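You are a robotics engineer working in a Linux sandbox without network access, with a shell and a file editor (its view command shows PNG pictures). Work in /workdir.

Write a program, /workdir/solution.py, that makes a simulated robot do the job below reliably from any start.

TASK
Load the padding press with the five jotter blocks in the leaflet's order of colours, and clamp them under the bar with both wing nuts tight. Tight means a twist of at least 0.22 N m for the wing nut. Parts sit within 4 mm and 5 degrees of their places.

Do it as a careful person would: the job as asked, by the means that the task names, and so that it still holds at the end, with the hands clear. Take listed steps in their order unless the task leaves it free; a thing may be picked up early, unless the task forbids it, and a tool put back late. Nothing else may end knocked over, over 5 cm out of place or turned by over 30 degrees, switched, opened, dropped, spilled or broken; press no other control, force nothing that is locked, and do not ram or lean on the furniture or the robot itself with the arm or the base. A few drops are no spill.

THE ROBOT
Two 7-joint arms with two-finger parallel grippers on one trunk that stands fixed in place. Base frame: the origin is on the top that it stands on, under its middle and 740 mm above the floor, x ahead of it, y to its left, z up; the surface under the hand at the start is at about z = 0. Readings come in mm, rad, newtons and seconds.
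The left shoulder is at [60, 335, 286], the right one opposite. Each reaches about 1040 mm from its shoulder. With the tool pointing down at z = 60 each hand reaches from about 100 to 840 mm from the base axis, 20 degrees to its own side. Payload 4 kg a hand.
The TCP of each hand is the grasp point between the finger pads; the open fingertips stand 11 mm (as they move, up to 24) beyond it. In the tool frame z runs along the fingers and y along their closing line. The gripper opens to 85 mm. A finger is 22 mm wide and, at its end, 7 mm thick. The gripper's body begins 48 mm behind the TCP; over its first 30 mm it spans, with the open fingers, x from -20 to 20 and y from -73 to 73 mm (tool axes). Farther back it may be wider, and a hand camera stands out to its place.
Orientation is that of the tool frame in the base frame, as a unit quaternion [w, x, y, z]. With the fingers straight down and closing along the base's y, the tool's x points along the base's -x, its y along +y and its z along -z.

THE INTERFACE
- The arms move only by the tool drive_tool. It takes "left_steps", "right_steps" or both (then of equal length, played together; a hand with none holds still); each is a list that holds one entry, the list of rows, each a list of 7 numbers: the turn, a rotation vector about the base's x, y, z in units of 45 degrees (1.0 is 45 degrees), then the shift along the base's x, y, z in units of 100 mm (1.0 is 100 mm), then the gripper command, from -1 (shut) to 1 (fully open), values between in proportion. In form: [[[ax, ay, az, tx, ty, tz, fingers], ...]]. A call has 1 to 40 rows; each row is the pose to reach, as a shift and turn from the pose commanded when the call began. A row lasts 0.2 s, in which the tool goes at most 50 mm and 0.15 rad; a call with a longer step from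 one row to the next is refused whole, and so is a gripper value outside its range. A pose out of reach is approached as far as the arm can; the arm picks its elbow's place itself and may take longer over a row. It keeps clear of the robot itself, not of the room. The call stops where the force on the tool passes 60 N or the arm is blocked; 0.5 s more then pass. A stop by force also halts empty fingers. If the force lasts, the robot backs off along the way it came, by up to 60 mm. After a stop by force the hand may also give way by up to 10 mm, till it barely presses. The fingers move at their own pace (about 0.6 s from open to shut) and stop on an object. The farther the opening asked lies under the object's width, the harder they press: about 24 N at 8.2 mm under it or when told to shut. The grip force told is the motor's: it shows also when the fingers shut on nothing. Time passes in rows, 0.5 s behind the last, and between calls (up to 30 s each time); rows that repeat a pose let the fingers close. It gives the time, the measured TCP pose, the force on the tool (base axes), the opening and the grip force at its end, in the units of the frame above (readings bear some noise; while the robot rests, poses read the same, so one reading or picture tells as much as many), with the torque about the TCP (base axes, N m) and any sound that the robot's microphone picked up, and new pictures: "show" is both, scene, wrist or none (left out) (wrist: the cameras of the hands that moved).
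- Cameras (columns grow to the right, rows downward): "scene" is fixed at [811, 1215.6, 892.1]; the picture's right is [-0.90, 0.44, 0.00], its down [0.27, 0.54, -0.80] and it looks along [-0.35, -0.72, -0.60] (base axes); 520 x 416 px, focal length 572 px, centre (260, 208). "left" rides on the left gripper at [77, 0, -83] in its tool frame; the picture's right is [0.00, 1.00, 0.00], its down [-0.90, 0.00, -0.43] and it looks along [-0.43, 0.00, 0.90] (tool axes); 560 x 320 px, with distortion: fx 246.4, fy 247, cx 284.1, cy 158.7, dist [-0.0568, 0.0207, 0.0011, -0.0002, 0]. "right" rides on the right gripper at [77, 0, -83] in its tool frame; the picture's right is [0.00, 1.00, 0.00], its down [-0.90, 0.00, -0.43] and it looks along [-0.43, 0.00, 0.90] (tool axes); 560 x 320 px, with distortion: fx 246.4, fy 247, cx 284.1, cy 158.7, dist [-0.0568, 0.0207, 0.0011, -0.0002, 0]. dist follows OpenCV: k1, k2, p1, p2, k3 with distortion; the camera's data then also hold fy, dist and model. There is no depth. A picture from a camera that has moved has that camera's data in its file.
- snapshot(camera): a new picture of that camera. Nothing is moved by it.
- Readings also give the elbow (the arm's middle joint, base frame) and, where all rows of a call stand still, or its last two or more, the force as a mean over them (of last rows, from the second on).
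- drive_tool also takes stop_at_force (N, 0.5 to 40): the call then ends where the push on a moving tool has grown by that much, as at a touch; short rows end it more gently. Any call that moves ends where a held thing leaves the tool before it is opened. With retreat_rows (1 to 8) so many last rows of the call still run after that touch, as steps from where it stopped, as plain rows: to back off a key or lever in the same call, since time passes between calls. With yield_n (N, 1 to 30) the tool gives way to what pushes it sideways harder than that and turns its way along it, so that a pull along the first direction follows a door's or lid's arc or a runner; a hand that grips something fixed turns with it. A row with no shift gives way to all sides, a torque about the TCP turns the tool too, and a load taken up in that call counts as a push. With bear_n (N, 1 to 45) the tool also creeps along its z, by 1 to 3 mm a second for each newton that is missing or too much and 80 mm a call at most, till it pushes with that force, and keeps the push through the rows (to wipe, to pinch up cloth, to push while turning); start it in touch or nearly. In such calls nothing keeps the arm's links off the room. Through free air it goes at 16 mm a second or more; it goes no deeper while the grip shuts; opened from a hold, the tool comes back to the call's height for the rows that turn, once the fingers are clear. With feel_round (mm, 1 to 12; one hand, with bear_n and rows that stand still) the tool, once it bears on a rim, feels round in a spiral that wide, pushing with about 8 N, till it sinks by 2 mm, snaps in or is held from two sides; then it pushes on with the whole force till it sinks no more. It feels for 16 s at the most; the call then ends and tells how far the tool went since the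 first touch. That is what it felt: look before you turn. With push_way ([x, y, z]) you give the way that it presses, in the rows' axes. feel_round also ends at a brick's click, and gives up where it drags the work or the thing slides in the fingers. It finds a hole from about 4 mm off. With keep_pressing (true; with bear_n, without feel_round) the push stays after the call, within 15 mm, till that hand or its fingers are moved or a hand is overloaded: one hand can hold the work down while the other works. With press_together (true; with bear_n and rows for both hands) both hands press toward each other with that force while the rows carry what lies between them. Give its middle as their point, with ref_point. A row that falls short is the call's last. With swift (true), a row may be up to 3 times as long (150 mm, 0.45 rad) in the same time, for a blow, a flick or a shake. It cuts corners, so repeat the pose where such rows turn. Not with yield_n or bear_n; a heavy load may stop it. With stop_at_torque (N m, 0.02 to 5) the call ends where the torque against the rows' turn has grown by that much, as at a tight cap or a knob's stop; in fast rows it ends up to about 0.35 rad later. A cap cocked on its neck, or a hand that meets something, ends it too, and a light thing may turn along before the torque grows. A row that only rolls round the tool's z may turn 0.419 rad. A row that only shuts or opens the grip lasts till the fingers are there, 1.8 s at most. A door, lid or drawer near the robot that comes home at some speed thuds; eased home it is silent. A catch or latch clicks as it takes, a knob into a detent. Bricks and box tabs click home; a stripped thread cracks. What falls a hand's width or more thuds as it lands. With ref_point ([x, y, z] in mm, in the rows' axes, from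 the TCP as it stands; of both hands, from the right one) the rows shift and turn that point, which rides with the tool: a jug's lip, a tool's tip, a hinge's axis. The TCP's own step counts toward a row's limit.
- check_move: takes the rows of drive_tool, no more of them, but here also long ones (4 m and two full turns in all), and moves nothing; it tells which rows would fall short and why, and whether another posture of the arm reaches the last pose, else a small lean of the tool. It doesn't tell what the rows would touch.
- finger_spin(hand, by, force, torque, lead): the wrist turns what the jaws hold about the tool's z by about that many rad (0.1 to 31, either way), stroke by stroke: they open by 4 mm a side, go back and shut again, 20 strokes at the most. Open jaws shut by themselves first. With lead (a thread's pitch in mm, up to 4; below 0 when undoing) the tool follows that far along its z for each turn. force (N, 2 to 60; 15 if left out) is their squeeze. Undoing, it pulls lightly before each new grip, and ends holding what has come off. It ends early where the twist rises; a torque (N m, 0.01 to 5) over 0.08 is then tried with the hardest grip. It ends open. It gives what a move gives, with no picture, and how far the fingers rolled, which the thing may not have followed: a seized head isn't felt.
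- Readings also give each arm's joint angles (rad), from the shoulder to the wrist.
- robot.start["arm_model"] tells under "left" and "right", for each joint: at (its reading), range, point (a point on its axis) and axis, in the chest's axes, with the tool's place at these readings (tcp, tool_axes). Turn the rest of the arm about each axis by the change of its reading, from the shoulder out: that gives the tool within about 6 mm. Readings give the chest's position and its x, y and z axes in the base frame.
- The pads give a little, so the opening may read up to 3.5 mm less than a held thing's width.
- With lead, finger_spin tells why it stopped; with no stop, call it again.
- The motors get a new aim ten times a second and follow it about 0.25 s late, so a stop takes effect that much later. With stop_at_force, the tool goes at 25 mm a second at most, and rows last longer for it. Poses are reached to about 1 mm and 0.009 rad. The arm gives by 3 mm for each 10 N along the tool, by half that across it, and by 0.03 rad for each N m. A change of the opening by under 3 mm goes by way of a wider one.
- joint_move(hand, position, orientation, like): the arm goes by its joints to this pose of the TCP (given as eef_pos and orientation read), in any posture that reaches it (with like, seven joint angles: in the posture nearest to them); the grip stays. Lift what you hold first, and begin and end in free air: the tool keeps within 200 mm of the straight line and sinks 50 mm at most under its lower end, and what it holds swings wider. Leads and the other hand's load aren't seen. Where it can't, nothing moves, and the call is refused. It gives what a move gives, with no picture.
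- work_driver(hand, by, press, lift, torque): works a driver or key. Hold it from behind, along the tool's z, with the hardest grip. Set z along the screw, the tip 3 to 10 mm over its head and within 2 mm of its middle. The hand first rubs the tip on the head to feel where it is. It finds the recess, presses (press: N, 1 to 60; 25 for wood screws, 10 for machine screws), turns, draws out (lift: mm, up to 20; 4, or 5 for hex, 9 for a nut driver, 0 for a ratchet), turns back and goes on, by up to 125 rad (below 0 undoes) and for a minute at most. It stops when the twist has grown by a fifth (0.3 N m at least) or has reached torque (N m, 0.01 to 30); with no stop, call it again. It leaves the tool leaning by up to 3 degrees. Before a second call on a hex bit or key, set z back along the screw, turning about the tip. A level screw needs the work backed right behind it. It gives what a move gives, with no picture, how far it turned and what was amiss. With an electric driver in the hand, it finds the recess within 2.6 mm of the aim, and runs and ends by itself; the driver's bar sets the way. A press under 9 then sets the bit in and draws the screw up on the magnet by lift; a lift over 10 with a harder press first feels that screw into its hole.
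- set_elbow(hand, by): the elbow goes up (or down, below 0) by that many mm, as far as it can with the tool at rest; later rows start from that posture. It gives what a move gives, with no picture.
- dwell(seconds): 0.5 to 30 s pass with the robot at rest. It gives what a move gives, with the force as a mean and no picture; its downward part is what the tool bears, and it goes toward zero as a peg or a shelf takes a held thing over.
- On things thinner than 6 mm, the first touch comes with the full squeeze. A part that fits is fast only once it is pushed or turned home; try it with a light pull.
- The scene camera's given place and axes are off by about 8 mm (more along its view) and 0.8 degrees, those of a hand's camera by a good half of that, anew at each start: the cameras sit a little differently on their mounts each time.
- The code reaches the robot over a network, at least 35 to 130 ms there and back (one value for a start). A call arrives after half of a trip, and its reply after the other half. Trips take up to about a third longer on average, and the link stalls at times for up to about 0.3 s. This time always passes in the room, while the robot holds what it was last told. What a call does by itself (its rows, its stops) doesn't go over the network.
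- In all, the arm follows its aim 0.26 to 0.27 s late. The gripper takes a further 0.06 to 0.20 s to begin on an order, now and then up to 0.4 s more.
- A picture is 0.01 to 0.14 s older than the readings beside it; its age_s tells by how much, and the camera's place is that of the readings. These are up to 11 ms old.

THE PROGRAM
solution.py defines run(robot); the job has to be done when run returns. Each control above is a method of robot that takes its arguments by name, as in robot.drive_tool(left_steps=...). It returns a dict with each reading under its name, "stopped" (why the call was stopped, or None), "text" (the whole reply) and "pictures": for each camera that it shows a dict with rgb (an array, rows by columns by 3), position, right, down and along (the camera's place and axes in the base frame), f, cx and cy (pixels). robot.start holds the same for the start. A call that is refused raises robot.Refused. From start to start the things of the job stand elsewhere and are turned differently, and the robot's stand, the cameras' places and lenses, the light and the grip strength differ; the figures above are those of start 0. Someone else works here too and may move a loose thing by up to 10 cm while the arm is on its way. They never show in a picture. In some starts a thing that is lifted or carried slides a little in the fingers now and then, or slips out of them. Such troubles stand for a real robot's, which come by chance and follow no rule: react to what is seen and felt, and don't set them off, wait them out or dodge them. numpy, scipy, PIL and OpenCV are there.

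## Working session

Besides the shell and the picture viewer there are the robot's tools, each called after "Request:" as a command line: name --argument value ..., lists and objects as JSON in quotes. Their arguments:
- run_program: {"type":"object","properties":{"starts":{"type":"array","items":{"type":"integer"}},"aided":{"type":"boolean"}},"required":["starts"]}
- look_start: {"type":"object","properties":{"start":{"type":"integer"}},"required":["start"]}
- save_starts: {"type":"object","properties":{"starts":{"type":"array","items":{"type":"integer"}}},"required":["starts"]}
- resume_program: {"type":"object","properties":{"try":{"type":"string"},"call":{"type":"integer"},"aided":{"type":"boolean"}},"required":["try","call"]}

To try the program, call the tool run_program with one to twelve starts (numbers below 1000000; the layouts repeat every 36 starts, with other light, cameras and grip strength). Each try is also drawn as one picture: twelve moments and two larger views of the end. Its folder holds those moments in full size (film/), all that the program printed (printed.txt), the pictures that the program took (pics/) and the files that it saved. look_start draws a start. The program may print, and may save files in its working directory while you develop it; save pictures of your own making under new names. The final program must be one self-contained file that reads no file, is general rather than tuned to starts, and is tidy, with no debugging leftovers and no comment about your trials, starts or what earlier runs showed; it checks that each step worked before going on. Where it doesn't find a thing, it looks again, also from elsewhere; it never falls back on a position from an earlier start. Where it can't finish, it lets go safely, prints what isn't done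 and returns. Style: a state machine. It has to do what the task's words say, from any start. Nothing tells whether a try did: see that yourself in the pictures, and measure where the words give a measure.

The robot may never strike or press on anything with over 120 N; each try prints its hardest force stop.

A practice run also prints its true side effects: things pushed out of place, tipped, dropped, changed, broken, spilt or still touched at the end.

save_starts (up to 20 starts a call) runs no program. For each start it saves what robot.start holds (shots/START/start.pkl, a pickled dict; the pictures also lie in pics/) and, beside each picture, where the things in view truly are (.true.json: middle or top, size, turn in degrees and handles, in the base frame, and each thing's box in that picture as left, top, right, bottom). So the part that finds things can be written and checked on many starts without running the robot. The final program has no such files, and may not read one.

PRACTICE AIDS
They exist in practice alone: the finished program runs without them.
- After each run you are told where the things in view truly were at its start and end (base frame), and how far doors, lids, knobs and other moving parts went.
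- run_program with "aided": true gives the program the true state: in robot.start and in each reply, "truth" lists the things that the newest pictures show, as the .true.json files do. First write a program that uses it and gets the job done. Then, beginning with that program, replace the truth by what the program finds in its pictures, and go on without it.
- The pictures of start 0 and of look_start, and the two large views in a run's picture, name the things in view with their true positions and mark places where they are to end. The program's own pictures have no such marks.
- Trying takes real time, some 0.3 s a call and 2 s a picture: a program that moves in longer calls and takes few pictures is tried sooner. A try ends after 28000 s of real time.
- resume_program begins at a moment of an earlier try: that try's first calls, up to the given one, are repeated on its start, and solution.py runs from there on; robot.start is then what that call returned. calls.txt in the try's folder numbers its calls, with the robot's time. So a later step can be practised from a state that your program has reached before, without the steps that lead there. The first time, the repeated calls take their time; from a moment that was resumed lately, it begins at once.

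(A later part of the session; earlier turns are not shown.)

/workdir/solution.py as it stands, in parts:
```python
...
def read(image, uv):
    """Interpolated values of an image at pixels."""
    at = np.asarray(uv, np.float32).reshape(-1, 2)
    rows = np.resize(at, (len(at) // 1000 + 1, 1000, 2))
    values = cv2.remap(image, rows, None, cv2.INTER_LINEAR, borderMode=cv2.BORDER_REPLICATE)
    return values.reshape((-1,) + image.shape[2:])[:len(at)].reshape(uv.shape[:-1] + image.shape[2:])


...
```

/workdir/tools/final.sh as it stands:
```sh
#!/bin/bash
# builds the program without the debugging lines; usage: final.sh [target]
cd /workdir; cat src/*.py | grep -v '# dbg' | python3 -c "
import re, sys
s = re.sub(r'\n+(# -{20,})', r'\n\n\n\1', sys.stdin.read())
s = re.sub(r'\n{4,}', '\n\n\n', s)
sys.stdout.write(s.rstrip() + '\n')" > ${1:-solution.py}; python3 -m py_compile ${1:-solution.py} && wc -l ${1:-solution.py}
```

Request:
run_program --starts '[58,64,72,74,75,77,79,80,81,82,83,84]'

```text
start 58: the program ran to its end; ended at 1047 s after 606 calls; force stops 0; side effects: none; picture: runs/037_start58/film.png
truly, at the start (base frame, mm): jotter block middle [591.0, 410.0, 8.0], turned 93.0 degrees; jotter block middle [489.0, 320.0, 8.0], turned -49.0 degrees; jotter block middle [224.0, 435.0, 8.0], turned 0.0 degrees; jotter block middle [392.0, 466.0, 8.0], turned 87.0 degrees; jotter block middle [482.0, 601.0, 8.0], turned -148.0 degrees; pressing bar middle [156.0, -57.0, 9.0], turned -134.0 degrees; wing nut middle [153.0, 214.0, 11.0], turned 121.0 degrees; wing nut middle [-11.0, 155.0, 11.0], turned -25.0 degrees; leaflet middle [496.0, -22.0, 133.0], turned -127.0 degrees
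truly, at the end (base frame, mm): jotter block middle [300.0, 265.0, 25.0], turned 45.0 degrees; jotter block middle [300.0, 265.0, 41.0], turned -135.0 degrees; jotter block middle [301.0, 266.0, 57.0], turned 45.0 degrees; jotter block middle [301.0, 266.0, 73.0], turned 45.0 degrees; jotter block middle [300.0, 266.0, 89.0], turned -135.0 degrees; pressing bar middle [299.0, 266.0, 106.0], turned -135.0 degrees; wing nut middle [244.0, 209.0, 126.0], turned -55.0 degrees; wing nut middle [357.0, 322.0, 126.0], turned -84.0 degrees; leaflet middle [496.0, -22.0, 133.0], turned -127.0 degrees
The leaflet's order: blue, green, yellow, orange, pink
Setback: the pink block slipped out of the fingers.
Done: the blocks are clamped under the bar, and both nuts resist 0.42 N m.
cpu 65 calls 606

start 64: the program ran to its end; ended at 1143 s after 664 calls; force stops 0; side effects: none; picture: runs/037_start64/film.png
truly, at the start (base frame, mm): jotter block middle [430.0, 161.0, 8.0], turned -37.0 degrees; jotter block middle [191.0, -146.0, 8.0], turned -56.0 degrees; jotter block middle [349.0, 362.0, 8.0], turned -133.0 degrees; jotter block middle [308.0, 582.0, 8.0], turned -49.0 degrees; jotter block middle [177.0, 378.0, 8.0], turned -93.0 degrees; pressing bar middle [187.0, 75.0, 9.0], turned 96.0 degrees; wing nut middle [324.0, -325.0, 11.0], turned -145.0 degrees; wing nut middle [432.0, -53.0, 11.0], turned 86.0 degrees; leaflet middle [611.0, 232.0, 133.0], turned -89.0 degrees
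truly, at the end (base frame, mm): jotter block middle [274.0, 149.0, 25.0], turned 90.0 degrees; jotter block middle [275.0, 150.0, 41.0], turned -90.0 degrees; jotter block middle [274.0, 149.0, 57.0], turned -90.0 degrees; jotter block middle [274.0, 151.0, 73.0], turned -90.0 degrees; jotter block middle [274.0, 151.0, 89.0], turned -90.0 degrees; pressing bar middle [274.0, 150.0, 106.0], turned -90.0 degrees; wing nut middle [275.0, 230.0, 126.0], turned -29.0 degrees; wing nut middle [275.0, 70.0, 127.0], turned -146.0 degrees; leaflet middle [611.0, 232.0, 133.0], turned -89.0 degrees
The leaflet's order: blue, green, yellow, orange, pink
Setback: the fingers do not get down beside the green block.
Done: the blocks are clamped under the bar, and both nuts resist 0.42 N m.
cpu 73 calls 664

start 72: the program ran to its end; ended at 1175 s after 608 calls; force stops 0; side effects: none; picture: runs/037_start72/film.png
truly, at the start (base frame, mm): jotter block middle [513.0, 239.0, 8.0], turned -83.0 degrees; jotter block middle [67.0, 194.0, 8.0], turned -44.0 degrees; jotter block middle [376.0, 432.0, 8.0], turned 81.0 degrees; jotter block middle [615.0, 385.0, 8.0], turned 140.0 degrees; jotter block middle [528.0, 535.0, 8.0], turned 12.0 degrees; pressing bar middle [267.0, 22.0, 9.0], turned -178.0 degrees; wing nut middle [241.0, -149.0, 11.0], turned -87.0 degrees; wing nut middle [12.0, -134.0, 11.0], turned -121.0 degrees; leaflet middle [589.0, 5.0, 133.0], turned -145.0 degrees
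truly, at the end (base frame, mm): jotter block middle [301.0, 195.0, 25.0], turned 44.0 degrees; jotter block middle [301.0, 195.0, 41.0], turned -135.0 degrees; jotter block middle [301.0, 195.0, 57.0], turned 45.0 degrees; jotter block middle [301.0, 194.0, 73.0], turned 45.0 degrees; jotter block middle [300.0, 195.0, 89.0], turned 44.0 degrees; pressing bar middle [300.0, 196.0, 106.0], turned -135.0 degrees; wing nut middle [357.0, 251.0, 126.0], turned -110.0 degrees; wing nut middle [244.0, 138.0, 126.0], turned -101.0 degrees; glue bottle middle [237.0, -477.0, 88.0], turned -135.0 degrees; leaflet middle [589.0, 5.0, 133.0], turned -145.0 degrees
The leaflet's order: blue, green, yellow, orange, pink
Setback: the blue block slipped out of the fingers.
Setback: the blue block slipped out of the fingers.
Setback: the blue block slipped out of the fingers.
Setback: the wing nut slipped out of the fingers.
Done: the blocks are clamped under the bar, and both nuts resist 0.42 N m.
cpu 124 calls 608

start 74: the program ran to its end; ended at 1084 s after 625 calls; force stops 0; side effects: none; picture: runs/037_start74/film.png
truly, at the start (base frame, mm): jotter block middle [278.0, -31.0, 8.0], turned -88.0 degrees; jotter block middle [256.0, -633.0, 8.0], turned 99.0 degrees; jotter block middle [390.0, -74.0, 8.0], turned -67.0 degrees; jotter block middle [64.0, -214.0, 8.0], turned 12.0 degrees; jotter block middle [390.0, 120.0, 8.0], turned -93.0 degrees; pressing bar middle [179.0, -440.0, 9.0], turned 2.0 degrees; wing nut middle [405.0, -181.0, 11.0], turned 153.0 degrees; wing nut middle [290.0, -507.0, 11.0], turned -101.0 degrees; paint brush middle [705.0, 200.0, 8.0], turned -78.0 degrees; leaflet middle [602.0, -274.0, 133.0], turned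 -78.0 degrees
truly, at the end (base frame, mm): jotter block middle [276.0, -251.0, 25.0], turned -90.0 degrees; jotter block middle [276.0, -250.0, 41.0], turned 90.0 degrees; jotter block middle [276.0, -250.0, 57.0], turned -90.0 degrees; jotter block middle [276.0, -250.0, 73.0], turned 90.0 degrees; jotter block middle [276.0, -250.0, 89.0], turned -90.0 degrees; pressing bar middle [276.0, -250.0, 106.0], turned 90.0 degrees; wing nut middle [275.0, -170.0, 126.0], turned -49.0 degrees; wing nut middle [275.0, -330.0, 126.0], turned -139.0 degrees; leaflet middle [602.0, -274.0, 133.0], turned -78.0 degrees
The leaflet's order: blue, green, yellow, orange, pink
Setback: the blue block slipped out of the fingers.
Setback: the orange block slipped out of the fingers.
Setback: the wing nut slipped out of the fingers.
Done: the blocks are clamped under the bar, and both nuts resist 0.42 N m.
cpu 87 calls 625

start 75: the program ran to its end; ended at 1186 s after 674 calls; force stops 0; side effects: none; picture: runs/037_start75/film.png
truly, at the start (base frame, mm): jotter block middle [321.0, 169.0, 8.0], turned 96.0 degrees; jotter block middle [380.0, -52.0, 8.0], turned 91.0 degrees; jotter block middle [59.0, 206.0, 8.0], turned -168.0 degrees; jotter block middle [372.0, 389.0, 8.0], turned 62.0 degrees; jotter block middle [186.0, 399.0, 8.0], turned 18.0 degrees; pressing bar middle [374.0, -225.0, 9.0], turned 51.0 degrees; leaflet middle [579.0, -24.0, 133.0], turned -90.0 degrees
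truly, at the end (base frame, mm): jotter block middle [225.0, -1.0, 25.0], turned 90.0 degrees; jotter block middle [225.0, 0.0, 41.0], turned 90.0 degrees; jotter block middle [226.0, 1.0, 57.0], turned -90.0 degrees; jotter block middle [226.0, 0.0, 73.0], turned 90.0 degrees; jotter block middle [226.0, 1.0, 89.0], turned 90.0 degrees; pressing bar middle [224.0, 0.0, 106.0], turned 90.0 degrees; wing nut middle [225.0, -80.0, 127.0], turned 69.0 degrees; wing nut middle [225.0, 80.0, 126.0], turned 31.0 degrees; leaflet middle [579.0, -24.0, 133.0], turned -90.0 degrees
The leaflet's order: blue, green, yellow, orange, pink
Setback: the green block does not lie as it did a moment ago.
Setback: the fingers do not get down beside the wing nut.
Done: the blocks are clamped under the bar, and both nuts resist 0.42 N m.
cpu 111 calls 674

start 77: the program ran to its end; ended at 1081 s after 642 calls; force stops 0; side effects: none; picture: runs/037_start77/film.png
truly, at the start (base frame, mm): jotter block middle [461.0, 383.0, 8.0], turned -151.0 degrees; jotter block middle [153.0, -103.0, 8.0], turned 121.0 degrees; jotter block middle [369.0, 48.0, 8.0], turned 85.0 degrees; jotter block middle [662.0, 255.0, 8.0], turned 35.0 degrees; jotter block middle [442.0, 532.0, 8.0], turned -104.0 degrees; pressing bar middle [157.0, 262.0, 9.0], turned -124.0 degrees; wing nut middle [131.0, 71.0, 11.0], turned 29.0 degrees; wing nut middle [16.0, 109.0, 11.0], turned 41.0 degrees; leaflet middle [518.0, -42.0, 133.0], turned -135.0 degrees
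truly, at the end (base frame, mm): jotter block middle [301.0, 195.0, 25.0], turned -136.0 degrees; jotter block middle [301.0, 195.0, 41.0], turned 44.0 degrees; jotter block middle [300.0, 195.0, 57.0], turned 45.0 degrees; jotter block middle [299.0, 195.0, 73.0], turned 45.0 degrees; jotter block middle [300.0, 195.0, 89.0], turned -135.0 degrees; pressing bar middle [300.0, 196.0, 106.0], turned 45.0 degrees; wing nut middle [244.0, 138.0, 126.0], turned 151.0 degrees; wing nut middle [357.0, 251.0, 126.0], turned -29.0 degrees; leaflet middle [518.0, -42.0, 133.0], turned -135.0 degrees
The leaflet's order: blue, green, yellow, orange, pink
Setback: the yellow block does not lie as it did a moment ago.
Done: the blocks are clamped under the bar, and both nuts resist 0.42 N m.
cpu 87 calls 642

start 79: the program ran to its end; ended at 984 s after 514 calls; force stops 0; side effects: none; picture: runs/037_start79/film.png
truly, at the start (base frame, mm): jotter block middle [412.0, 177.0, 8.0], turned 55.0 degrees; jotter block middle [32.0, 110.0, 8.0], turned 136.0 degrees; jotter block middle [376.0, 342.0, 8.0], turned 155.0 degrees; jotter block middle [604.0, 264.0, 8.0], turned 146.0 degrees; jotter block middle [418.0, 533.0, 8.0], turned 95.0 degrees; pressing bar middle [130.0, -126.0, 9.0], turned 122.0 degrees; wing nut middle [221.0, 270.0, 11.0], turned -107.0 degrees; wing nut middle [-133.0, -67.0, 11.0], turned -170.0 degrees; leaflet middle [495.0, -46.0, 133.0], turned -148.0 degrees
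truly, at the end (base frame, mm): jotter block middle [230.0, 124.0, 25.0], turned 45.0 degrees; jotter block middle [230.0, 124.0, 41.0], turned 44.0 degrees; jotter block middle [230.0, 124.0, 57.0], turned 44.0 degrees; jotter block middle [230.0, 124.0, 73.0], turned 44.0 degrees; jotter block middle [229.0, 124.0, 89.0], turned 44.0 degrees; pressing bar middle [229.0, 125.0, 106.0], turned -135.0 degrees; wing nut middle [173.0, 67.0, 127.0], turned 30.0 degrees; wing nut middle [286.0, 180.0, 126.0], turned -38.0 degrees; leaflet middle [495.0, -46.0, 133.0], turned -148.0 degrees
The leaflet's order: blue, green, yellow, orange, pink
Setback: the blue block does not lie as it did a moment ago.
Done: the blocks are clamped under the bar, and both nuts resist 0.42 N m.
cpu 83 calls 514

start 80: the program ran to its end; ended at 1037 s after 627 calls; force stops 0; side effects: none; picture: runs/037_start80/film.png
truly, at the start (base frame, mm): jotter block middle [351.0, 116.0, 8.0], turned -118.0 degrees; jotter block middle [109.0, -72.0, 8.0], turned -91.0 degrees; jotter block middle [35.0, 213.0, 8.0], turned -100.0 degrees; jotter block middle [387.0, 288.0, 8.0], turned -75.0 degrees; jotter block middle [290.0, 423.0, 8.0], turned -106.0 degrees; pressing bar middle [378.0, -321.0, 9.0], turned -121.0 degrees; leaflet middle [562.0, 90.0, 133.0], turned -88.0 degrees
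truly, at the end (base frame, mm): jotter block middle [225.0, 0.0, 25.0], turned -90.0 degrees; jotter block middle [225.0, 0.0, 41.0], turned 90.0 degrees; jotter block middle [225.0, 0.0, 57.0], turned 90.0 degrees; jotter block middle [225.0, 1.0, 73.0], turned -90.0 degrees; jotter block middle [224.0, -1.0, 89.0], turned -90.0 degrees; pressing bar middle [224.0, 1.0, 106.0], turned -90.0 degrees; wing nut middle [225.0, -80.0, 126.0], turned 26.0 degrees; wing nut middle [225.0, 80.0, 126.0], turned 34.0 degrees; leaflet middle [562.0, 90.0, 133.0], turned -88.0 degrees
The leaflet's order: blue, green, yellow, orange, pink
Done: the blocks are clamped under the bar, and both nuts resist 0.42 N m.
cpu 71 calls 627

start 81: the program ran to its end; ended at 1002 s after 535 calls; force stops 0; side effects: none; picture: runs/037_start81/film.png
truly, at the start (base frame, mm): jotter block middle [97.0, 94.0, 8.0], turned -171.0 degrees; jotter block middle [76.0, -462.0, 8.0], turned 173.0 degrees; jotter block middle [16.0, -128.0, 8.0], turned 129.0 degrees; jotter block middle [323.0, 278.0, 8.0], turned 80.0 degrees; jotter block middle [315.0, -3.0, 8.0], turned 61.0 degrees; pressing bar middle [140.0, -623.0, 9.0], turned -163.0 degrees; wing nut middle [337.0, -264.0, 11.0], turned -93.0 degrees; wing nut middle [248.0, -425.0, 11.0], turned -165.0 degrees; leaflet middle [539.0, -121.0, 133.0], turned -76.0 degrees; glue bottle middle [655.0, -720.0, 88.0], turned -90.0 degrees
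truly, at the end (base frame, mm): jotter block middle [226.0, -201.0, 25.0], turned -90.0 degrees; jotter block middle [226.0, -201.0, 41.0], turned -90.0 degrees; jotter block middle [226.0, -201.0, 57.0], turned 90.0 degrees; jotter block middle [226.0, -200.0, 73.0], turned 90.0 degrees; jotter block middle [225.0, -201.0, 89.0], turned 90.0 degrees; pressing bar middle [225.0, -201.0, 106.0], turned -89.0 degrees; wing nut middle [225.0, -120.0, 126.0], turned 24.0 degrees; wing nut middle [225.0, -280.0, 126.0], turned 72.0 degrees; leaflet middle [539.0, -121.0, 133.0], turned -76.0 degrees
The leaflet's order: blue, green, yellow, orange, pink
Done: the blocks are clamped under the bar, and both nuts resist 0.42 N m.
cpu 69 calls 535

start 82: the program ran to its end; ended at 975 s after 535 calls; force stops 0; side effects: none; picture: runs/037_start82/film.png
truly, at the start (base frame, mm): jotter block middle [405.0, 412.0, 8.0], turned 174.0 degrees; jotter block middle [151.0, -73.0, 8.0], turned -4.0 degrees; jotter block middle [243.0, 469.0, 8.0], turned -143.0 degrees; jotter block middle [458.0, 563.0, 8.0], turned 137.0 degrees; jotter block middle [178.0, 598.0, 8.0], turned 92.0 degrees; pressing bar middle [338.0, 39.0, 9.0], turned 59.0 degrees; wing nut middle [314.0, -154.0, 11.0], turned 35.0 degrees; leaflet middle [592.0, 148.0, 133.0], turned -91.0 degrees; paint brush middle [705.0, 700.0, 8.0], turned -78.0 degrees
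truly, at the end (base frame, mm): jotter block middle [275.0, 249.0, 25.0], turned 90.0 degrees; jotter block middle [274.0, 249.0, 41.0], turned 90.0 degrees; jotter block middle [275.0, 250.0, 57.0], turned 90.0 degrees; jotter block middle [274.0, 250.0, 73.0], turned 90.0 degrees; jotter block middle [275.0, 249.0, 89.0], turned 90.0 degrees; pressing bar middle [275.0, 250.0, 106.0], turned 91.0 degrees; wing nut middle [275.0, 170.0, 126.0], turned 147.0 degrees; wing nut middle [275.0, 330.0, 126.0], turned -12.0 degrees; leaflet middle [592.0, 148.0, 133.0], turned -91.0 degrees
The leaflet's order: blue, green, yellow, orange, pink
Setback: the blue block slipped out of the fingers.
Done: the blocks are clamped under the bar, and both nuts resist 0.42 N m.
cpu 78 calls 535

start 83: the program ran to its end; ended at 1122 s after 655 calls; force stops 0; side effects: none; picture: runs/037_start83/film.png
truly, at the start (base frame, mm): jotter block middle [518.0, 288.0, 8.0], turned -61.0 degrees; jotter block middle [109.0, 111.0, 8.0], turned -47.0 degrees; jotter block middle [327.0, 567.0, 8.0], turned -121.0 degrees; jotter block middle [517.0, 554.0, 8.0], turned -153.0 degrees; jotter block middle [443.0, 167.0, 8.0], turned 33.0 degrees; pressing bar middle [286.0, 12.0, 9.0], turned 38.0 degrees; wing nut middle [-13.0, 86.0, 11.0], turned -27.0 degrees; leaflet middle [470.0, -79.0, 133.0], turned -143.0 degrees
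truly, at the end (base frame, mm): jotter block middle [300.0, 194.0, 25.0], turned 45.0 degrees; jotter block middle [300.0, 195.0, 41.0], turned 46.0 degrees; jotter block middle [300.0, 195.0, 57.0], turned -135.0 degrees; jotter block middle [301.0, 195.0, 73.0], turned -135.0 degrees; jotter block middle [300.0, 196.0, 89.0], turned 45.0 degrees; pressing bar middle [300.0, 196.0, 106.0], turned 45.0 degrees; wing nut middle [244.0, 138.0, 126.0], turned 19.0 degrees; wing nut middle [357.0, 251.0, 126.0], turned 66.0 degrees; leaflet middle [470.0, -79.0, 133.0], turned -143.0 degrees; glue bottle middle [237.0, -477.0, 88.0], turned -135.0 degrees
The leaflet's order: blue, green, yellow, orange, pink
Setback: the blue block does not lie as it did a moment ago.
Done: the blocks are clamped under the bar, and both nuts resist 0.42 N m.
cpu 100 calls 655

start 84: the program ran to its end; ended at 999 s after 558 calls; force stops 0; side effects: none; picture: runs/037_start84/film.png
truly, at the start (base frame, mm): jotter block middle [389.0, -230.0, 8.0], turned 83.0 degrees; jotter block middle [115.0, -149.0, 8.0], turned -138.0 degrees; jotter block middle [224.0, 39.0, 8.0], turned 35.0 degrees; jotter block middle [373.0, -24.0, 8.0], turned 150.0 degrees; pressing bar middle [377.0, -444.0, 9.0], turned -110.0 degrees; wing nut middle [171.0, -318.0, 11.0], turned -61.0 degrees; wing nut middle [207.0, -673.0, 11.0], turned -29.0 degrees; leaflet middle [585.0, -232.0, 133.0], turned -80.0 degrees; paint brush middle [705.0, 200.0, 8.0], turned -78.0 degrees
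truly, at the end (base frame, mm): jotter block middle [275.0, -250.0, 26.0], turned -90.0 degrees; jotter block middle [276.0, -250.0, 41.0], turned -90.0 degrees; jotter block middle [275.0, -250.0, 57.0], turned -90.0 degrees; jotter block middle [275.0, -250.0, 73.0], turned 90.0 degrees; jotter block middle [275.0, -251.0, 89.0], turned 91.0 degrees; pressing bar middle [276.0, -251.0, 106.0], turned -90.0 degrees; wing nut middle [275.0, -170.0, 127.0], turned -11.0 degrees; wing nut middle [275.0, -330.0, 126.0], turned 63.0 degrees; leaflet middle [585.0, -232.0, 133.0], turned -80.0 degrees
The leaflet's order: blue, green, yellow, orange, pink
Done: the blocks are clamped under the bar, and both nuts resist 0.42 N m.
cpu 71 calls 558
```

```bash
cd /workdir; tools/final.sh; grep -nE "dbg|note\(|checkpoint|pickle|open\(|truth|aided|trial|imwrite|import os|import time|\brel\(" solution.py; awk 'length>120' solution.py | wc -l; python3 -m pyflakes solution.py 2>&1 | head; grep -nE "#|\"\"\"" solution.py | grep -iE "start [0-9]|run [0-9]|earlier run|tried|seed|layout|showed|was seen" ; python3 - <<'E'
import ast,builtins,re
s=open('/workdir/solution.py').read(); t=ast.parse(s)
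defs={n.name for n in ast.walk(t) if isinstance(n,(ast.FunctionDef,ast.ClassDef))}
for n in t.body:
    if isinstance(n,ast.Assign):
        defs|={x.id for g in n.targets for x in ast.walk(g) if isinstance(x,ast.Name)}
print('unused:',[d for d in defs if len(re.findall(r'\b'+d+r'\b',s))<2 and d!='run'])
stored={n.id for n in ast.walk(t) if isinstance(n,ast.Name) and isinstance(n.ctx,ast.Store)}|{a.arg for n in ast.walk(t) if isinstance(n,ast.arguments) for a in n.args+n.kwonlyargs+[x for x in (n.vararg,n.kwarg) if x]}|{(a.asname or a.name) for n in ast.walk(t) if isinstance(n,(ast.Import,ast.ImportFrom)) for a in n.names}|{n.name for n in ast.walk(t) if isinstance(n,ast.ExceptHandler)}
print('undefined:',{n.id for n in ast.walk(t) if isinstance(n,ast.Name) and isinstance(n.ctx,ast.Load)}-stored-defs-set(dir(builtins)))
E
```

```text
2314 solution.py
1723:    trials = itertools.product(sorted(choices, key=first), LEEWAYS, (0, 1))
1724:    for (extra, arm, grasp), (cramped, gape, berth), end in trials:
0
python3.13: No module named pyflakes
770:    """The block colours that a view shows, by step; empty unless they fit the leaflet's layout."""
unused: []
undefined: set()
```

```bash
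cd /workdir; grep -h "Setback\|Another" runs/03[567]_start*/printed.txt | sed 's/the [a-z]* block/the BLOCK/' | sort | uniq -c | sort -rn; for r in 037_start64 037_start75 035_start52; do echo $r; grep -B7 -A9 "do not get down" runs/$r/log.txt | grep -v "^known\|picture" | cut -c1-150; done
```

```text
     25 Setback: the BLOCK slipped out of the fingers.
     11 Setback: the BLOCK does not lie as it did a moment ago.
      9 Setback: the wing nut slipped out of the fingers.
      4 Setback: the bar slipped out of the fingers.
      4 Setback: the BLOCK is not where it was seen.
      2 Setback: the fingers do not get down beside the BLOCK.
      1 Setback: the wing nut is not where it was seen.
      1 Setback: the wing nut does not lie as it did a moment ago.
      1 Setback: the fingers do not get down beside the wing nut.
037_start64
hover [0.5 0.2 0.0 | 0.0 0.0 0.0]
== pick  call 64  t 130 green block
  #65 132.5 drive l [ 193.5 -151.2   59. ] F [0.  0.1 0.3] M [ 0.02  0.   -0.01] w 68.8   
refined [0.2 -0.0 0.0 | 0.0 0.0 -0.1] 1.00 80
  #67 133.5 drive l [ 194.8 -151.7   44.8] F [-0.4 -0.2 -0.3] M [ 0.06 -0.09  0.01] w 68.8   
  #68 135.5 drive l [ 197.5 -150.8   25.5] F [ 0.2 -0.2  0.4] M [-0.03 -0.01 -0.01] w 68.8   
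SETBACK the fingers do not get down beside the green block
== back_off  call 68  t 136 green block
  #69 138.2 drive l [ 186.5 -134.8  130.3] F [-0.5 -0.1 -0.4] M [-0.03 -0.01 -0.02] w 68.8   
== take_stock  call 69  t 138 green block
== search  call 69  t 138 green block
  #71 147.4 joint l [ 202.5 -125.1  167.5] F [ 0.  -0.4  0.1] M [ 0.02 -0.02 -0.04] w 68.8 off 0.05  
located [190.9 -146.0 0.4 | -0.6 2.9 124.4] 1.00 88 [1.18] [2.13 2.13 2.13 2.13]
037_start75
hover [0.6 -0.2 0.0 | 0.0 0.0 0.0]
== pick  call 244  t 448 wing nut
  #245 450.4 drive l [ 165.9 -275.9   61.2] F [ 0.6 -0.4 -0.9] M [0.   0.02 0.04] w 32.5   
refined [-0.6 0.2 0.0 | 0.0 0.0 -1.2] 0.57 0.31
  #247 451.3 drive l [ 165.9 -273.7   51. ] F [ 0.1 -0.2 -0.9] M [ 0.02 -0.05 -0.01] w 32.5   
  #248 453.3 drive l [ 168.  -271.9   29.3] F [-0.3 -0.3  0.1] M [-0.02  0.    0.  ] w 32.5   
SETBACK the fingers do not get down beside the wing nut
== back_off  call 248  t 453 wing nut
  #249 455.9 drive l [ 177.2 -240.8  131.1] F [ 0.4 -0.4 -0.4] M [-0.03  0.02 -0.02] w 32.5   
== take_stock  call 249  t 456 wing nut
== search  call 249  t 456 wing nut
  #251 467.4 joint l [ 280.9 -275.5  167.9] F [ 0.8 -0.5  0.5] M [-0.02  0.01 -0.03] w 32.5 off 0.06  
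located [165.0 -277.1 -0.4 | 1.3 0.8 72.1] 0.70 False [0.31 0.32 0.7 ]
035_start52
hover [0.7 0.7 0.0 | 0.0 0.0 0.1]
== pick  call 62  t 133 green block
  #63 135.2 drive r [ 439.  -456.5   57.3] F [0.6 0.  0.5] M [0.02 0.04 0.02] w 69.2   
refined [-0.0 0.1 0.0 | 0.0 0.0 -0.0] 1.00 80
  #65 136.1 drive r [ 439.2 -455.7   45.2] F [-0.6 -1.5 -0.3] M [ 0.02  0.01 -0.02] w 69.2   
  #66 138.1 drive r [ 440.6 -452.    25.8] F [-0.4  0.7 -0.2] M [ 0.01  0.03 -0.02] w 69.2   
SETBACK the fingers do not get down beside the green block
== back_off  call 66  t 138 green block
  #67 140.7 drive r [ 444.4 -434.4  132.4] F [0.4 0.  0.1] M [0.04 0.03 0.01] w 69.2   
== take_stock  call 67  t 141 green block
== search  call 67  t 141 green block
  #69 145.3 joint r [ 451.5 -550.2  165.3] F [-0.1 -0.3 -0.2] M [-0.01 -0.01  0.  ] w 69.2 off 0.03  
located [439.7 -448.5 2.5 | 1.4 3.0 82.0] 0.95 84 [1.] [1.94 1.95 1.95 1.94]
```

```bash
cd /workdir; sed -i 's/    trials = itertools.product(sorted(choices/    candidates = itertools.product(sorted(choices/; s/, end in trials:/, end in candidates:/' src/70_plan.py; tools/final.sh; grep -c trial solution.py; rm -rf src_038; cp -r src src_038; cp solution.py old/final_038.py; md5sum solution.py; ls runs | sed 's/.*start//' | sort -n | uniq | tr '\n' ' '
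```

```text
2314 solution.py
0
d308565cacf3f454d2dcbdcfcdfa3dba  solution.py
0 1 2 3 4 5 6 7 8 9 10 11 12 13 14 15 16 17 18 19 20 21 22 23 24 25 26 27 28 29 30 31 32 33 34 35 36 37 38 39 40 41 42 43 44 45 46 47 48 49 50 51 52 53 54 55 56 57 58 59 60 61 62 63 64 65 66 67 68 69 70 71 72 73 74 75 76 77 78 79 80 81 82 83 84 91 97 
```

Request:
run_program --starts '[85,86,87,88,89,90,92,93,94,95,96,98]'

```text
start 85: the program ran to its end; ended at 1008 s after 580 calls; force stops 0; side effects: none; picture: runs/038_start85/film.png
truly, at the start (base frame, mm): jotter block middle [394.0, -109.0, 8.0], turned -66.0 degrees; jotter block middle [115.0, -617.0, 8.0], turned 173.0 degrees; jotter block middle [227.0, 143.0, 8.0], turned 115.0 degrees; jotter block middle [366.0, 30.0, 8.0], turned -107.0 degrees; jotter block middle [19.0, 147.0, 8.0], turned -154.0 degrees; pressing bar middle [226.0, -372.0, 9.0], turned 20.0 degrees; wing nut middle [384.0, -234.0, 11.0], turned -27.0 degrees; wing nut middle [330.0, -249.0, 11.0], turned 66.0 degrees; leaflet middle [557.0, -172.0, 133.0], turned -90.0 degrees; paint brush middle [655.0, 350.0, 8.0], turned -78.0 degrees
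truly, at the end (base frame, mm): jotter block middle [226.0, -101.0, 25.0], turned 90.0 degrees; jotter block middle [225.0, -99.0, 41.0], turned -90.0 degrees; jotter block middle [225.0, -99.0, 57.0], turned 90.0 degrees; jotter block middle [225.0, -100.0, 73.0], turned -91.0 degrees; jotter block middle [226.0, -99.0, 89.0], turned 90.0 degrees; pressing bar middle [226.0, -100.0, 106.0], turned 90.0 degrees; wing nut middle [225.0, -180.0, 126.0], turned 59.0 degrees; wing nut middle [225.0, -20.0, 126.0], turned -40.0 degrees; leaflet middle [557.0, -172.0, 133.0], turned -90.0 degrees
The leaflet's order: blue, green, yellow, orange, pink
Setback: the bar does not lie as it did a moment ago.
Done: the blocks are clamped under the bar, and both nuts resist 0.42 N m.

start 86: the program ran to its end; ended at 1076 s after 601 calls; force stops 0; side effects: none; picture: runs/038_start86/film.png
truly, at the start (base frame, mm): jotter block middle [185.0, 101.0, 8.0], turned -85.0 degrees; jotter block middle [32.0, -173.0, 8.0], turned 136.0 degrees; jotter block middle [328.0, 97.0, 8.0], turned -144.0 degrees; jotter block middle [277.0, 346.0, 8.0], turned -164.0 degrees; jotter block middle [54.0, 171.0, 8.0], turned 135.0 degrees; pressing bar middle [263.0, -355.0, 9.0], turned 81.0 degrees; wing nut middle [304.0, -520.0, 11.0], turned 153.0 degrees; leaflet middle [553.0, -64.0, 133.0], turned -78.0 degrees
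truly, at the end (base frame, mm): jotter block middle [225.0, -99.0, 25.0], turned 90.0 degrees; jotter block middle [225.0, -100.0, 41.0], turned 90.0 degrees; jotter block middle [225.0, -99.0, 57.0], turned -90.0 degrees; jotter block middle [226.0, -100.0, 73.0], turned 90.0 degrees; jotter block middle [226.0, -101.0, 89.0], turned 90.0 degrees; pressing bar middle [225.0, -100.0, 106.0], turned 90.0 degrees; wing nut middle [225.0, -180.0, 126.0], turned -121.0 degrees; wing nut middle [225.0, -20.0, 126.0], turned -69.0 degrees; leaflet middle [553.0, -64.0, 133.0], turned -78.0 degrees
The leaflet's order: blue, green, yellow, orange, pink
Done: the blocks are clamped under the bar, and both nuts resist 0.42 N m.

start 87: the program ran to its end; ended at 1026 s after 615 calls; force stops 0; side effects: none; picture: runs/038_start87/film.png
truly, at the start (base frame, mm): jotter block middle [389.0, -90.0, 8.0], turned 105.0 degrees; jotter block middle [240.0, -420.0, 8.0], turned 177.0 degrees; jotter block middle [261.0, -45.0, 8.0], turned 99.0 degrees; jotter block middle [463.0, 132.0, 8.0], turned -169.0 degrees; jotter block middle [136.0, 101.0, 8.0], turned -131.0 degrees; pressing bar middle [410.0, -679.0, 9.0], turned -91.0 degrees; wing nut middle [197.0, -507.0, 11.0], turned -135.0 degrees; wing nut middle [357.0, -514.0, 11.0], turned -108.0 degrees; leaflet middle [618.0, -224.0, 133.0], turned -100.0 degrees
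truly, at the end (base frame, mm): jotter block middle [275.0, -251.0, 25.0], turned 90.0 degrees; jotter block middle [276.0, -251.0, 41.0], turned -90.0 degrees; jotter block middle [276.0, -251.0, 57.0], turned 90.0 degrees; jotter block middle [276.0, -251.0, 73.0], turned 90.0 degrees; jotter block middle [276.0, -251.0, 89.0], turned -90.0 degrees; pressing bar middle [276.0, -251.0, 106.0], turned -90.0 degrees; wing nut middle [275.0, -330.0, 126.0], turned -145.0 degrees; wing nut middle [275.0, -170.0, 126.0], turned -59.0 degrees; leaflet middle [618.0, -224.0, 133.0], turned -100.0 degrees
The leaflet's order: blue, green, yellow, orange, pink
Setback: the yellow block does not lie as it did a moment ago.
Setback: the yellow block slipped out of the fingers.
Done: the blocks are clamped under the bar, and both nuts resist 0.42 N m.

start 88: the program ran to its end; ended at 1241 s after 795 calls; force stops 0; side effects: none; picture: runs/038_start88/film.png
truly, at the start (base frame, mm): jotter block middle [179.0, -25.0, 8.0], turned 81.0 degrees; jotter block middle [441.0, -447.0, 8.0], turned 82.0 degrees; jotter block middle [413.0, -236.0, 8.0], turned 113.0 degrees; jotter block middle [390.0, -14.0, 8.0], turned -89.0 degrees; jotter block middle [215.0, 224.0, 8.0], turned -100.0 degrees; pressing bar middle [204.0, -493.0, 9.0], turned -137.0 degrees; wing nut middle [76.0, -694.0, 11.0], turned -112.0 degrees; wing nut middle [230.0, -623.0, 11.0], turned 71.0 degrees; leaflet middle [624.0, -279.0, 133.0], turned -94.0 degrees
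truly, at the end (base frame, mm): jotter block middle [276.0, -250.0, 25.0], turned 90.0 degrees; jotter block middle [275.0, -251.0, 41.0], turned 91.0 degrees; jotter block middle [276.0, -250.0, 57.0], turned 90.0 degrees; jotter block middle [276.0, -251.0, 73.0], turned -90.0 degrees; jotter block middle [275.0, -251.0, 89.0], turned -90.0 degrees; pressing bar middle [275.0, -249.0, 106.0], turned -89.0 degrees; wing nut middle [275.0, -170.0, 126.0], turned -30.0 degrees; wing nut middle [275.0, -330.0, 126.0], turned 10.0 degrees; leaflet middle [624.0, -279.0, 133.0], turned -94.0 degrees
The leaflet's order: blue, green, yellow, orange, pink
Done: the blocks are clamped under the bar, and both nuts resist 0.42 N m.

start 89: the program ran to its end; ended at 1022 s after 632 calls; force stops 0; side effects: none; picture: runs/038_start89/film.png
truly, at the start (base frame, mm): jotter block middle [178.0, 330.0, 8.0], turned -138.0 degrees; jotter block middle [380.0, -140.0, 8.0], turned -170.0 degrees; jotter block middle [136.0, 79.0, 8.0], turned 60.0 degrees; jotter block middle [434.0, 498.0, 8.0], turned 118.0 degrees; jotter block middle [253.0, 496.0, 8.0], turned 79.0 degrees; pressing bar middle [407.0, 100.0, 9.0], turned -106.0 degrees; wing nut middle [410.0, -259.0, 11.0], turned 89.0 degrees; leaflet middle [597.0, 196.0, 133.0], turned -93.0 degrees
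truly, at the end (base frame, mm): jotter block middle [275.0, 149.0, 25.0], turned 90.0 degrees; jotter block middle [275.0, 151.0, 41.0], turned -89.0 degrees; jotter block middle [274.0, 150.0, 57.0], turned 91.0 degrees; jotter block middle [274.0, 150.0, 73.0], turned 90.0 degrees; jotter block middle [274.0, 150.0, 89.0], turned 90.0 degrees; pressing bar middle [274.0, 150.0, 106.0], turned -90.0 degrees; wing nut middle [275.0, 70.0, 126.0], turned 38.0 degrees; wing nut middle [275.0, 230.0, 126.0], turned 12.0 degrees; leaflet middle [597.0, 196.0, 133.0], turned -93.0 degrees
The leaflet's order: blue, green, yellow, orange, pink
Done: the blocks are clamped under the bar, and both nuts resist 0.42 N m.

start 90: the program ran to its end; ended at 919 s after 507 calls; force stops 0; side effects: none; picture: runs/038_start90/film.png
truly, at the start (base frame, mm): jotter block middle [390.0, -106.0, 8.0], turned 35.0 degrees; jotter block middle [201.0, -477.0, 8.0], turned -31.0 degrees; jotter block middle [174.0, -347.0, 8.0], turned 90.0 degrees; jotter block middle [242.0, -36.0, 8.0], turned -152.0 degrees; jotter block middle [391.0, 85.0, 8.0], turned -23.0 degrees; pressing bar middle [181.0, -685.0, 9.0], turned -50.0 degrees; wing nut middle [399.0, -349.0, 11.0], turned 63.0 degrees; wing nut middle [326.0, -605.0, 11.0], turned 59.0 degrees; leaflet middle [606.0, -218.0, 133.0], turned -82.0 degrees; paint brush middle [705.0, 200.0, 8.0], turned -78.0 degrees; glue bottle middle [705.0, -770.0, 88.0], turned -90.0 degrees
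truly, at the end (base frame, mm): jotter block middle [274.0, -250.0, 25.0], turned 90.0 degrees; jotter block middle [275.0, -251.0, 41.0], turned 90.0 degrees; jotter block middle [276.0, -251.0, 57.0], turned -90.0 degrees; jotter block middle [276.0, -251.0, 73.0], turned -90.0 degrees; jotter block middle [276.0, -251.0, 89.0], turned -90.0 degrees; pressing bar middle [276.0, -250.0, 106.0], turned 90.0 degrees; wing nut middle [275.0, -170.0, 127.0], turned -17.0 degrees; wing nut middle [275.0, -330.0, 126.0], turned 25.0 degrees; leaflet middle [606.0, -218.0, 133.0], turned -82.0 degrees
The leaflet's order: blue, green, yellow, orange, pink
Done: the blocks are clamped under the bar, and both nuts resist 0.42 N m.

start 92: the program ran to its end; ended at 959 s after 563 calls; force stops 0; side effects: none; picture: runs/038_start92/film.png
truly, at the start (base frame, mm): jotter block middle [379.0, 332.0, 8.0], turned 3.0 degrees; jotter block middle [82.0, -188.0, 8.0], turned -45.0 degrees; jotter block middle [207.0, 428.0, 8.0], turned 50.0 degrees; jotter block middle [472.0, 435.0, 8.0], turned -11.0 degrees; jotter block middle [334.0, 222.0, 8.0], turned -90.0 degrees; pressing bar middle [347.0, -268.0, 9.0], turned -105.0 degrees; wing nut middle [178.0, -229.0, 11.0], turned 154.0 degrees; wing nut middle [209.0, -110.0, 11.0], turned 84.0 degrees; leaflet middle [559.0, 48.0, 133.0], turned -77.0 degrees
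truly, at the end (base frame, mm): jotter block middle [225.0, 100.0, 25.0], turned -89.0 degrees; jotter block middle [225.0, 99.0, 41.0], turned 90.0 degrees; jotter block middle [225.0, 101.0, 57.0], turned -90.0 degrees; jotter block middle [225.0, 100.0, 73.0], turned -90.0 degrees; jotter block middle [225.0, 100.0, 89.0], turned -89.0 degrees; pressing bar middle [225.0, 101.0, 106.0], turned -89.0 degrees; wing nut middle [225.0, 180.0, 126.0], turned 21.0 degrees; wing nut middle [225.0, 20.0, 126.0], turned -149.0 degrees; leaflet middle [559.0, 48.0, 133.0], turned -77.0 degrees
The leaflet's order: blue, green, yellow, orange, pink
Done: the blocks are clamped under the bar, and both nuts resist 0.42 N m.

start 93: the program ran to its end; ended at 1226 s after 702 calls; force stops 0; side effects: none; picture: runs/038_start93/film.png
truly, at the start (base frame, mm): jotter block middle [399.0, 192.0, 8.0], turned 131.0 degrees; jotter block middle [101.0, -208.0, 8.0], turned -78.0 degrees; jotter block middle [168.0, 82.0, 8.0], turned -83.0 degrees; jotter block middle [285.0, 51.0, 8.0], turned -124.0 degrees; jotter block middle [251.0, 234.0, 8.0], turned -172.0 degrees; pressing bar middle [73.0, -532.0, 9.0], turned -103.0 degrees; wing nut middle [320.0, -530.0, 11.0], turned 18.0 degrees; wing nut middle [245.0, -373.0, 11.0], turned 171.0 degrees; leaflet middle [559.0, -160.0, 133.0], turned -74.0 degrees; paint brush middle [655.0, 250.0, 8.0], turned -78.0 degrees
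truly, at the end (base frame, mm): jotter block middle [226.0, -200.0, 25.0], turned 90.0 degrees; jotter block middle [225.0, -200.0, 41.0], turned -90.0 degrees; jotter block middle [226.0, -200.0, 57.0], turned -90.0 degrees; jotter block middle [226.0, -200.0, 73.0], turned -90.0 degrees; jotter block middle [226.0, -200.0, 89.0], turned -90.0 degrees; pressing bar middle [226.0, -200.0, 106.0], turned 90.0 degrees; wing nut middle [225.0, -280.0, 126.0], turned -141.0 degrees; wing nut middle [225.0, -120.0, 126.0], turned 158.0 degrees; leaflet middle [559.0, -160.0, 133.0], turned -74.0 degrees
The leaflet's order: blue, green, yellow, orange, pink
Setback: a move was refused: it found no way there; nothing moved.
Setback: the green block slipped out of the fingers.
Setback: the wing nut slipped out of the fingers.
Done: the blocks are clamped under the bar, and both nuts resist 0.42 N m.

start 94: the program ran to its end; ended at 1063 s after 594 calls; force stops 0; side effects: none; picture: runs/038_start94/film.png
truly, at the start (base frame, mm): jotter block middle [591.0, 410.0, 8.0], turned 93.0 degrees; jotter block middle [489.0, 320.0, 8.0], turned -49.0 degrees; jotter block middle [224.0, 435.0, 8.0], turned 0.0 degrees; jotter block middle [392.0, 466.0, 8.0], turned 87.0 degrees; jotter block middle [482.0, 601.0, 8.0], turned -148.0 degrees; pressing bar middle [156.0, -57.0, 9.0], turned -134.0 degrees; wing nut middle [153.0, 214.0, 11.0], turned 121.0 degrees; leaflet middle [496.0, -22.0, 133.0], turned -127.0 degrees
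truly, at the end (base frame, mm): jotter block middle [301.0, 265.0, 25.0], turned 45.0 degrees; jotter block middle [300.0, 265.0, 41.0], turned -135.0 degrees; jotter block middle [301.0, 265.0, 57.0], turned 45.0 degrees; jotter block middle [300.0, 266.0, 73.0], turned 45.0 degrees; jotter block middle [300.0, 265.0, 89.0], turned 45.0 degrees; pressing bar middle [299.0, 266.0, 106.0], turned -135.0 degrees; wing nut middle [244.0, 209.0, 126.0], turned -57.0 degrees; wing nut middle [357.0, 322.0, 126.0], turned 100.0 degrees; leaflet middle [496.0, -22.0, 133.0], turned -127.0 degrees
The leaflet's order: blue, green, yellow, orange, pink
Done: the blocks are clamped under the bar, and both nuts resist 0.42 N m.

start 95: the program ran to its end; ended at 1017 s after 541 calls; force stops 0; side effects: none; picture: runs/038_start95/film.png
truly, at the start (base frame, mm): jotter block middle [384.0, 299.0, 8.0], turned -94.0 degrees; jotter block middle [95.0, 123.0, 8.0], turned -163.0 degrees; jotter block middle [368.0, 663.0, 8.0], turned 125.0 degrees; jotter block middle [338.0, 482.0, 8.0], turned 139.0 degrees; jotter block middle [165.0, 630.0, 8.0], turned -60.0 degrees; pressing bar middle [385.0, 67.0, 9.0], turned -106.0 degrees; wing nut middle [300.0, -163.0, 11.0], turned 14.0 degrees; wing nut middle [241.0, 89.0, 11.0], turned 65.0 degrees; leaflet middle [625.0, 254.0, 133.0], turned -106.0 degrees
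truly, at the end (base frame, mm): jotter block middle [275.0, 249.0, 25.0], turned -90.0 degrees; jotter block middle [275.0, 250.0, 41.0], turned 89.0 degrees; jotter block middle [275.0, 250.0, 57.0], turned 90.0 degrees; jotter block middle [275.0, 250.0, 73.0], turned 90.0 degrees; jotter block middle [274.0, 251.0, 89.0], turned -90.0 degrees; pressing bar middle [274.0, 251.0, 106.0], turned -90.0 degrees; wing nut middle [275.0, 330.0, 126.0], turned 20.0 degrees; wing nut middle [275.0, 170.0, 126.0], turned -121.0 degrees; leaflet middle [625.0, 254.0, 133.0], turned -106.0 degrees
The leaflet's order: blue, green, yellow, orange, pink
Setback: the fingers do not get down beside the blue block.
Setback: the yellow block slipped out of the fingers.
Done: the blocks are clamped under the bar, and both nuts resist 0.42 N m.

start 96: the program ran to its end; ended at 1116 s after 697 calls; force stops 0; side effects: none; picture: runs/038_start96/film.png
truly, at the start (base frame, mm): jotter block middle [428.0, 104.0, 8.0], turned 109.0 degrees; jotter block middle [272.0, -147.0, 8.0], turned 73.0 degrees; jotter block middle [148.0, 135.0, 8.0], turned 90.0 degrees; jotter block middle [430.0, 315.0, 8.0], turned 175.0 degrees; jotter block middle [275.0, 344.0, 8.0], turned -151.0 degrees; pressing bar middle [168.0, -202.0, 9.0], turned -86.0 degrees; wing nut middle [374.0, -193.0, 11.0], turned 53.0 degrees; wing nut middle [268.0, -250.0, 11.0], turned 62.0 degrees; leaflet middle [624.0, 198.0, 133.0], turned -85.0 degrees; paint brush middle [705.0, 600.0, 8.0], turned -78.0 degrees
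truly, at the end (base frame, mm): jotter block middle [274.0, 149.0, 25.0], turned 90.0 degrees; jotter block middle [274.0, 150.0, 41.0], turned 90.0 degrees; jotter block middle [275.0, 150.0, 57.0], turned 91.0 degrees; jotter block middle [274.0, 150.0, 73.0], turned 90.0 degrees; jotter block middle [274.0, 150.0, 89.0], turned -90.0 degrees; pressing bar middle [274.0, 151.0, 106.0], turned -90.0 degrees; wing nut middle [275.0, 70.0, 126.0], turned 20.0 degrees; wing nut middle [275.0, 230.0, 126.0], turned 4.0 degrees; leaflet middle [624.0, 198.0, 133.0], turned -85.0 degrees
The leaflet's order: blue, green, yellow, orange, pink
Setback: the blue block does not lie as it did a moment ago.
Done: the blocks are clamped under the bar, and both nuts resist 0.42 N m.

start 98: the program ran to its end; ended at 990 s after 525 calls; force stops 0; side effects: none; picture: runs/038_start98/film.png
truly, at the start (base frame, mm): jotter block middle [326.0, 298.0, 8.0], turned -136.0 degrees; jotter block middle [202.0, -129.0, 8.0], turned 51.0 degrees; jotter block middle [91.0, 190.0, 8.0], turned -131.0 degrees; jotter block middle [353.0, 422.0, 8.0], turned 177.0 degrees; jotter block middle [211.0, 463.0, 8.0], turned -165.0 degrees; pressing bar middle [359.0, -117.0, 9.0], turned -55.0 degrees; wing nut middle [409.0, 70.0, 11.0], turned -171.0 degrees; wing nut middle [194.0, -321.0, 11.0], turned -129.0 degrees; leaflet middle [581.0, 120.0, 133.0], turned -99.0 degrees; paint brush middle [655.0, 550.0, 8.0], turned -78.0 degrees
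truly, at the end (base frame, mm): jotter block middle [225.0, 99.0, 25.0], turned 90.0 degrees; jotter block middle [225.0, 99.0, 41.0], turned 89.0 degrees; jotter block middle [224.0, 100.0, 57.0], turned 90.0 degrees; jotter block middle [224.0, 100.0, 73.0], turned 90.0 degrees; jotter block middle [224.0, 101.0, 89.0], turned 90.0 degrees; pressing bar middle [224.0, 100.0, 106.0], turned -90.0 degrees; wing nut middle [225.0, 20.0, 127.0], turned 60.0 degrees; wing nut middle [225.0, 180.0, 126.0], turned 13.0 degrees; leaflet middle [581.0, 120.0, 133.0], turned -99.0 degrees
The leaflet's order: blue, green, yellow, orange, pink
Done: the blocks are clamped under the bar, and both nuts resist 0.42 N m.
```

```bash
cd /workdir; md5sum solution.py; export OMP_NUM_THREADS=1; python3 - <<'E'
import cv2,glob,numpy as np
ims=[]
for d in sorted(glob.glob('runs/038_start*')):
    im=cv2.imread(d+'/film.png'); c=cv2.resize(im[610:990,640:1280],None,fx=.66,fy=.66,interpolation=cv2.INTER_AREA)
    cv2.putText(c,d.split('start')[1],(5,20),0,.7,(255,255,255),2); ims.append(c)
cv2.imwrite('view/ends.png',np.vstack([np.hstack(ims[r:r+3]) for r in range(0,12,3)]))
E
tail -n 12 runs/038_start93/calls.txt | cut -c1-200; ls runs/038_start93/pics | tail -4
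```

```text
d308565cacf3f454d2dcbdcfcdfa3dba  solution.py
690 1215.0 s dwell
691 1216.1 s dwell
692 1217.2 s dwell
693 1218.0 s drive_tool
694 1219.1 s dwell
695 1220.2 s dwell
696 1221.3 s dwell
697 1222.4 s dwell
698 1223.6 s drive_tool
699 1224.8 s drive_tool
700 1225.0 s snapshot
701 1226.4 s drive_tool
729_left.json
729_left.png
754_left.json
754_left.png
```

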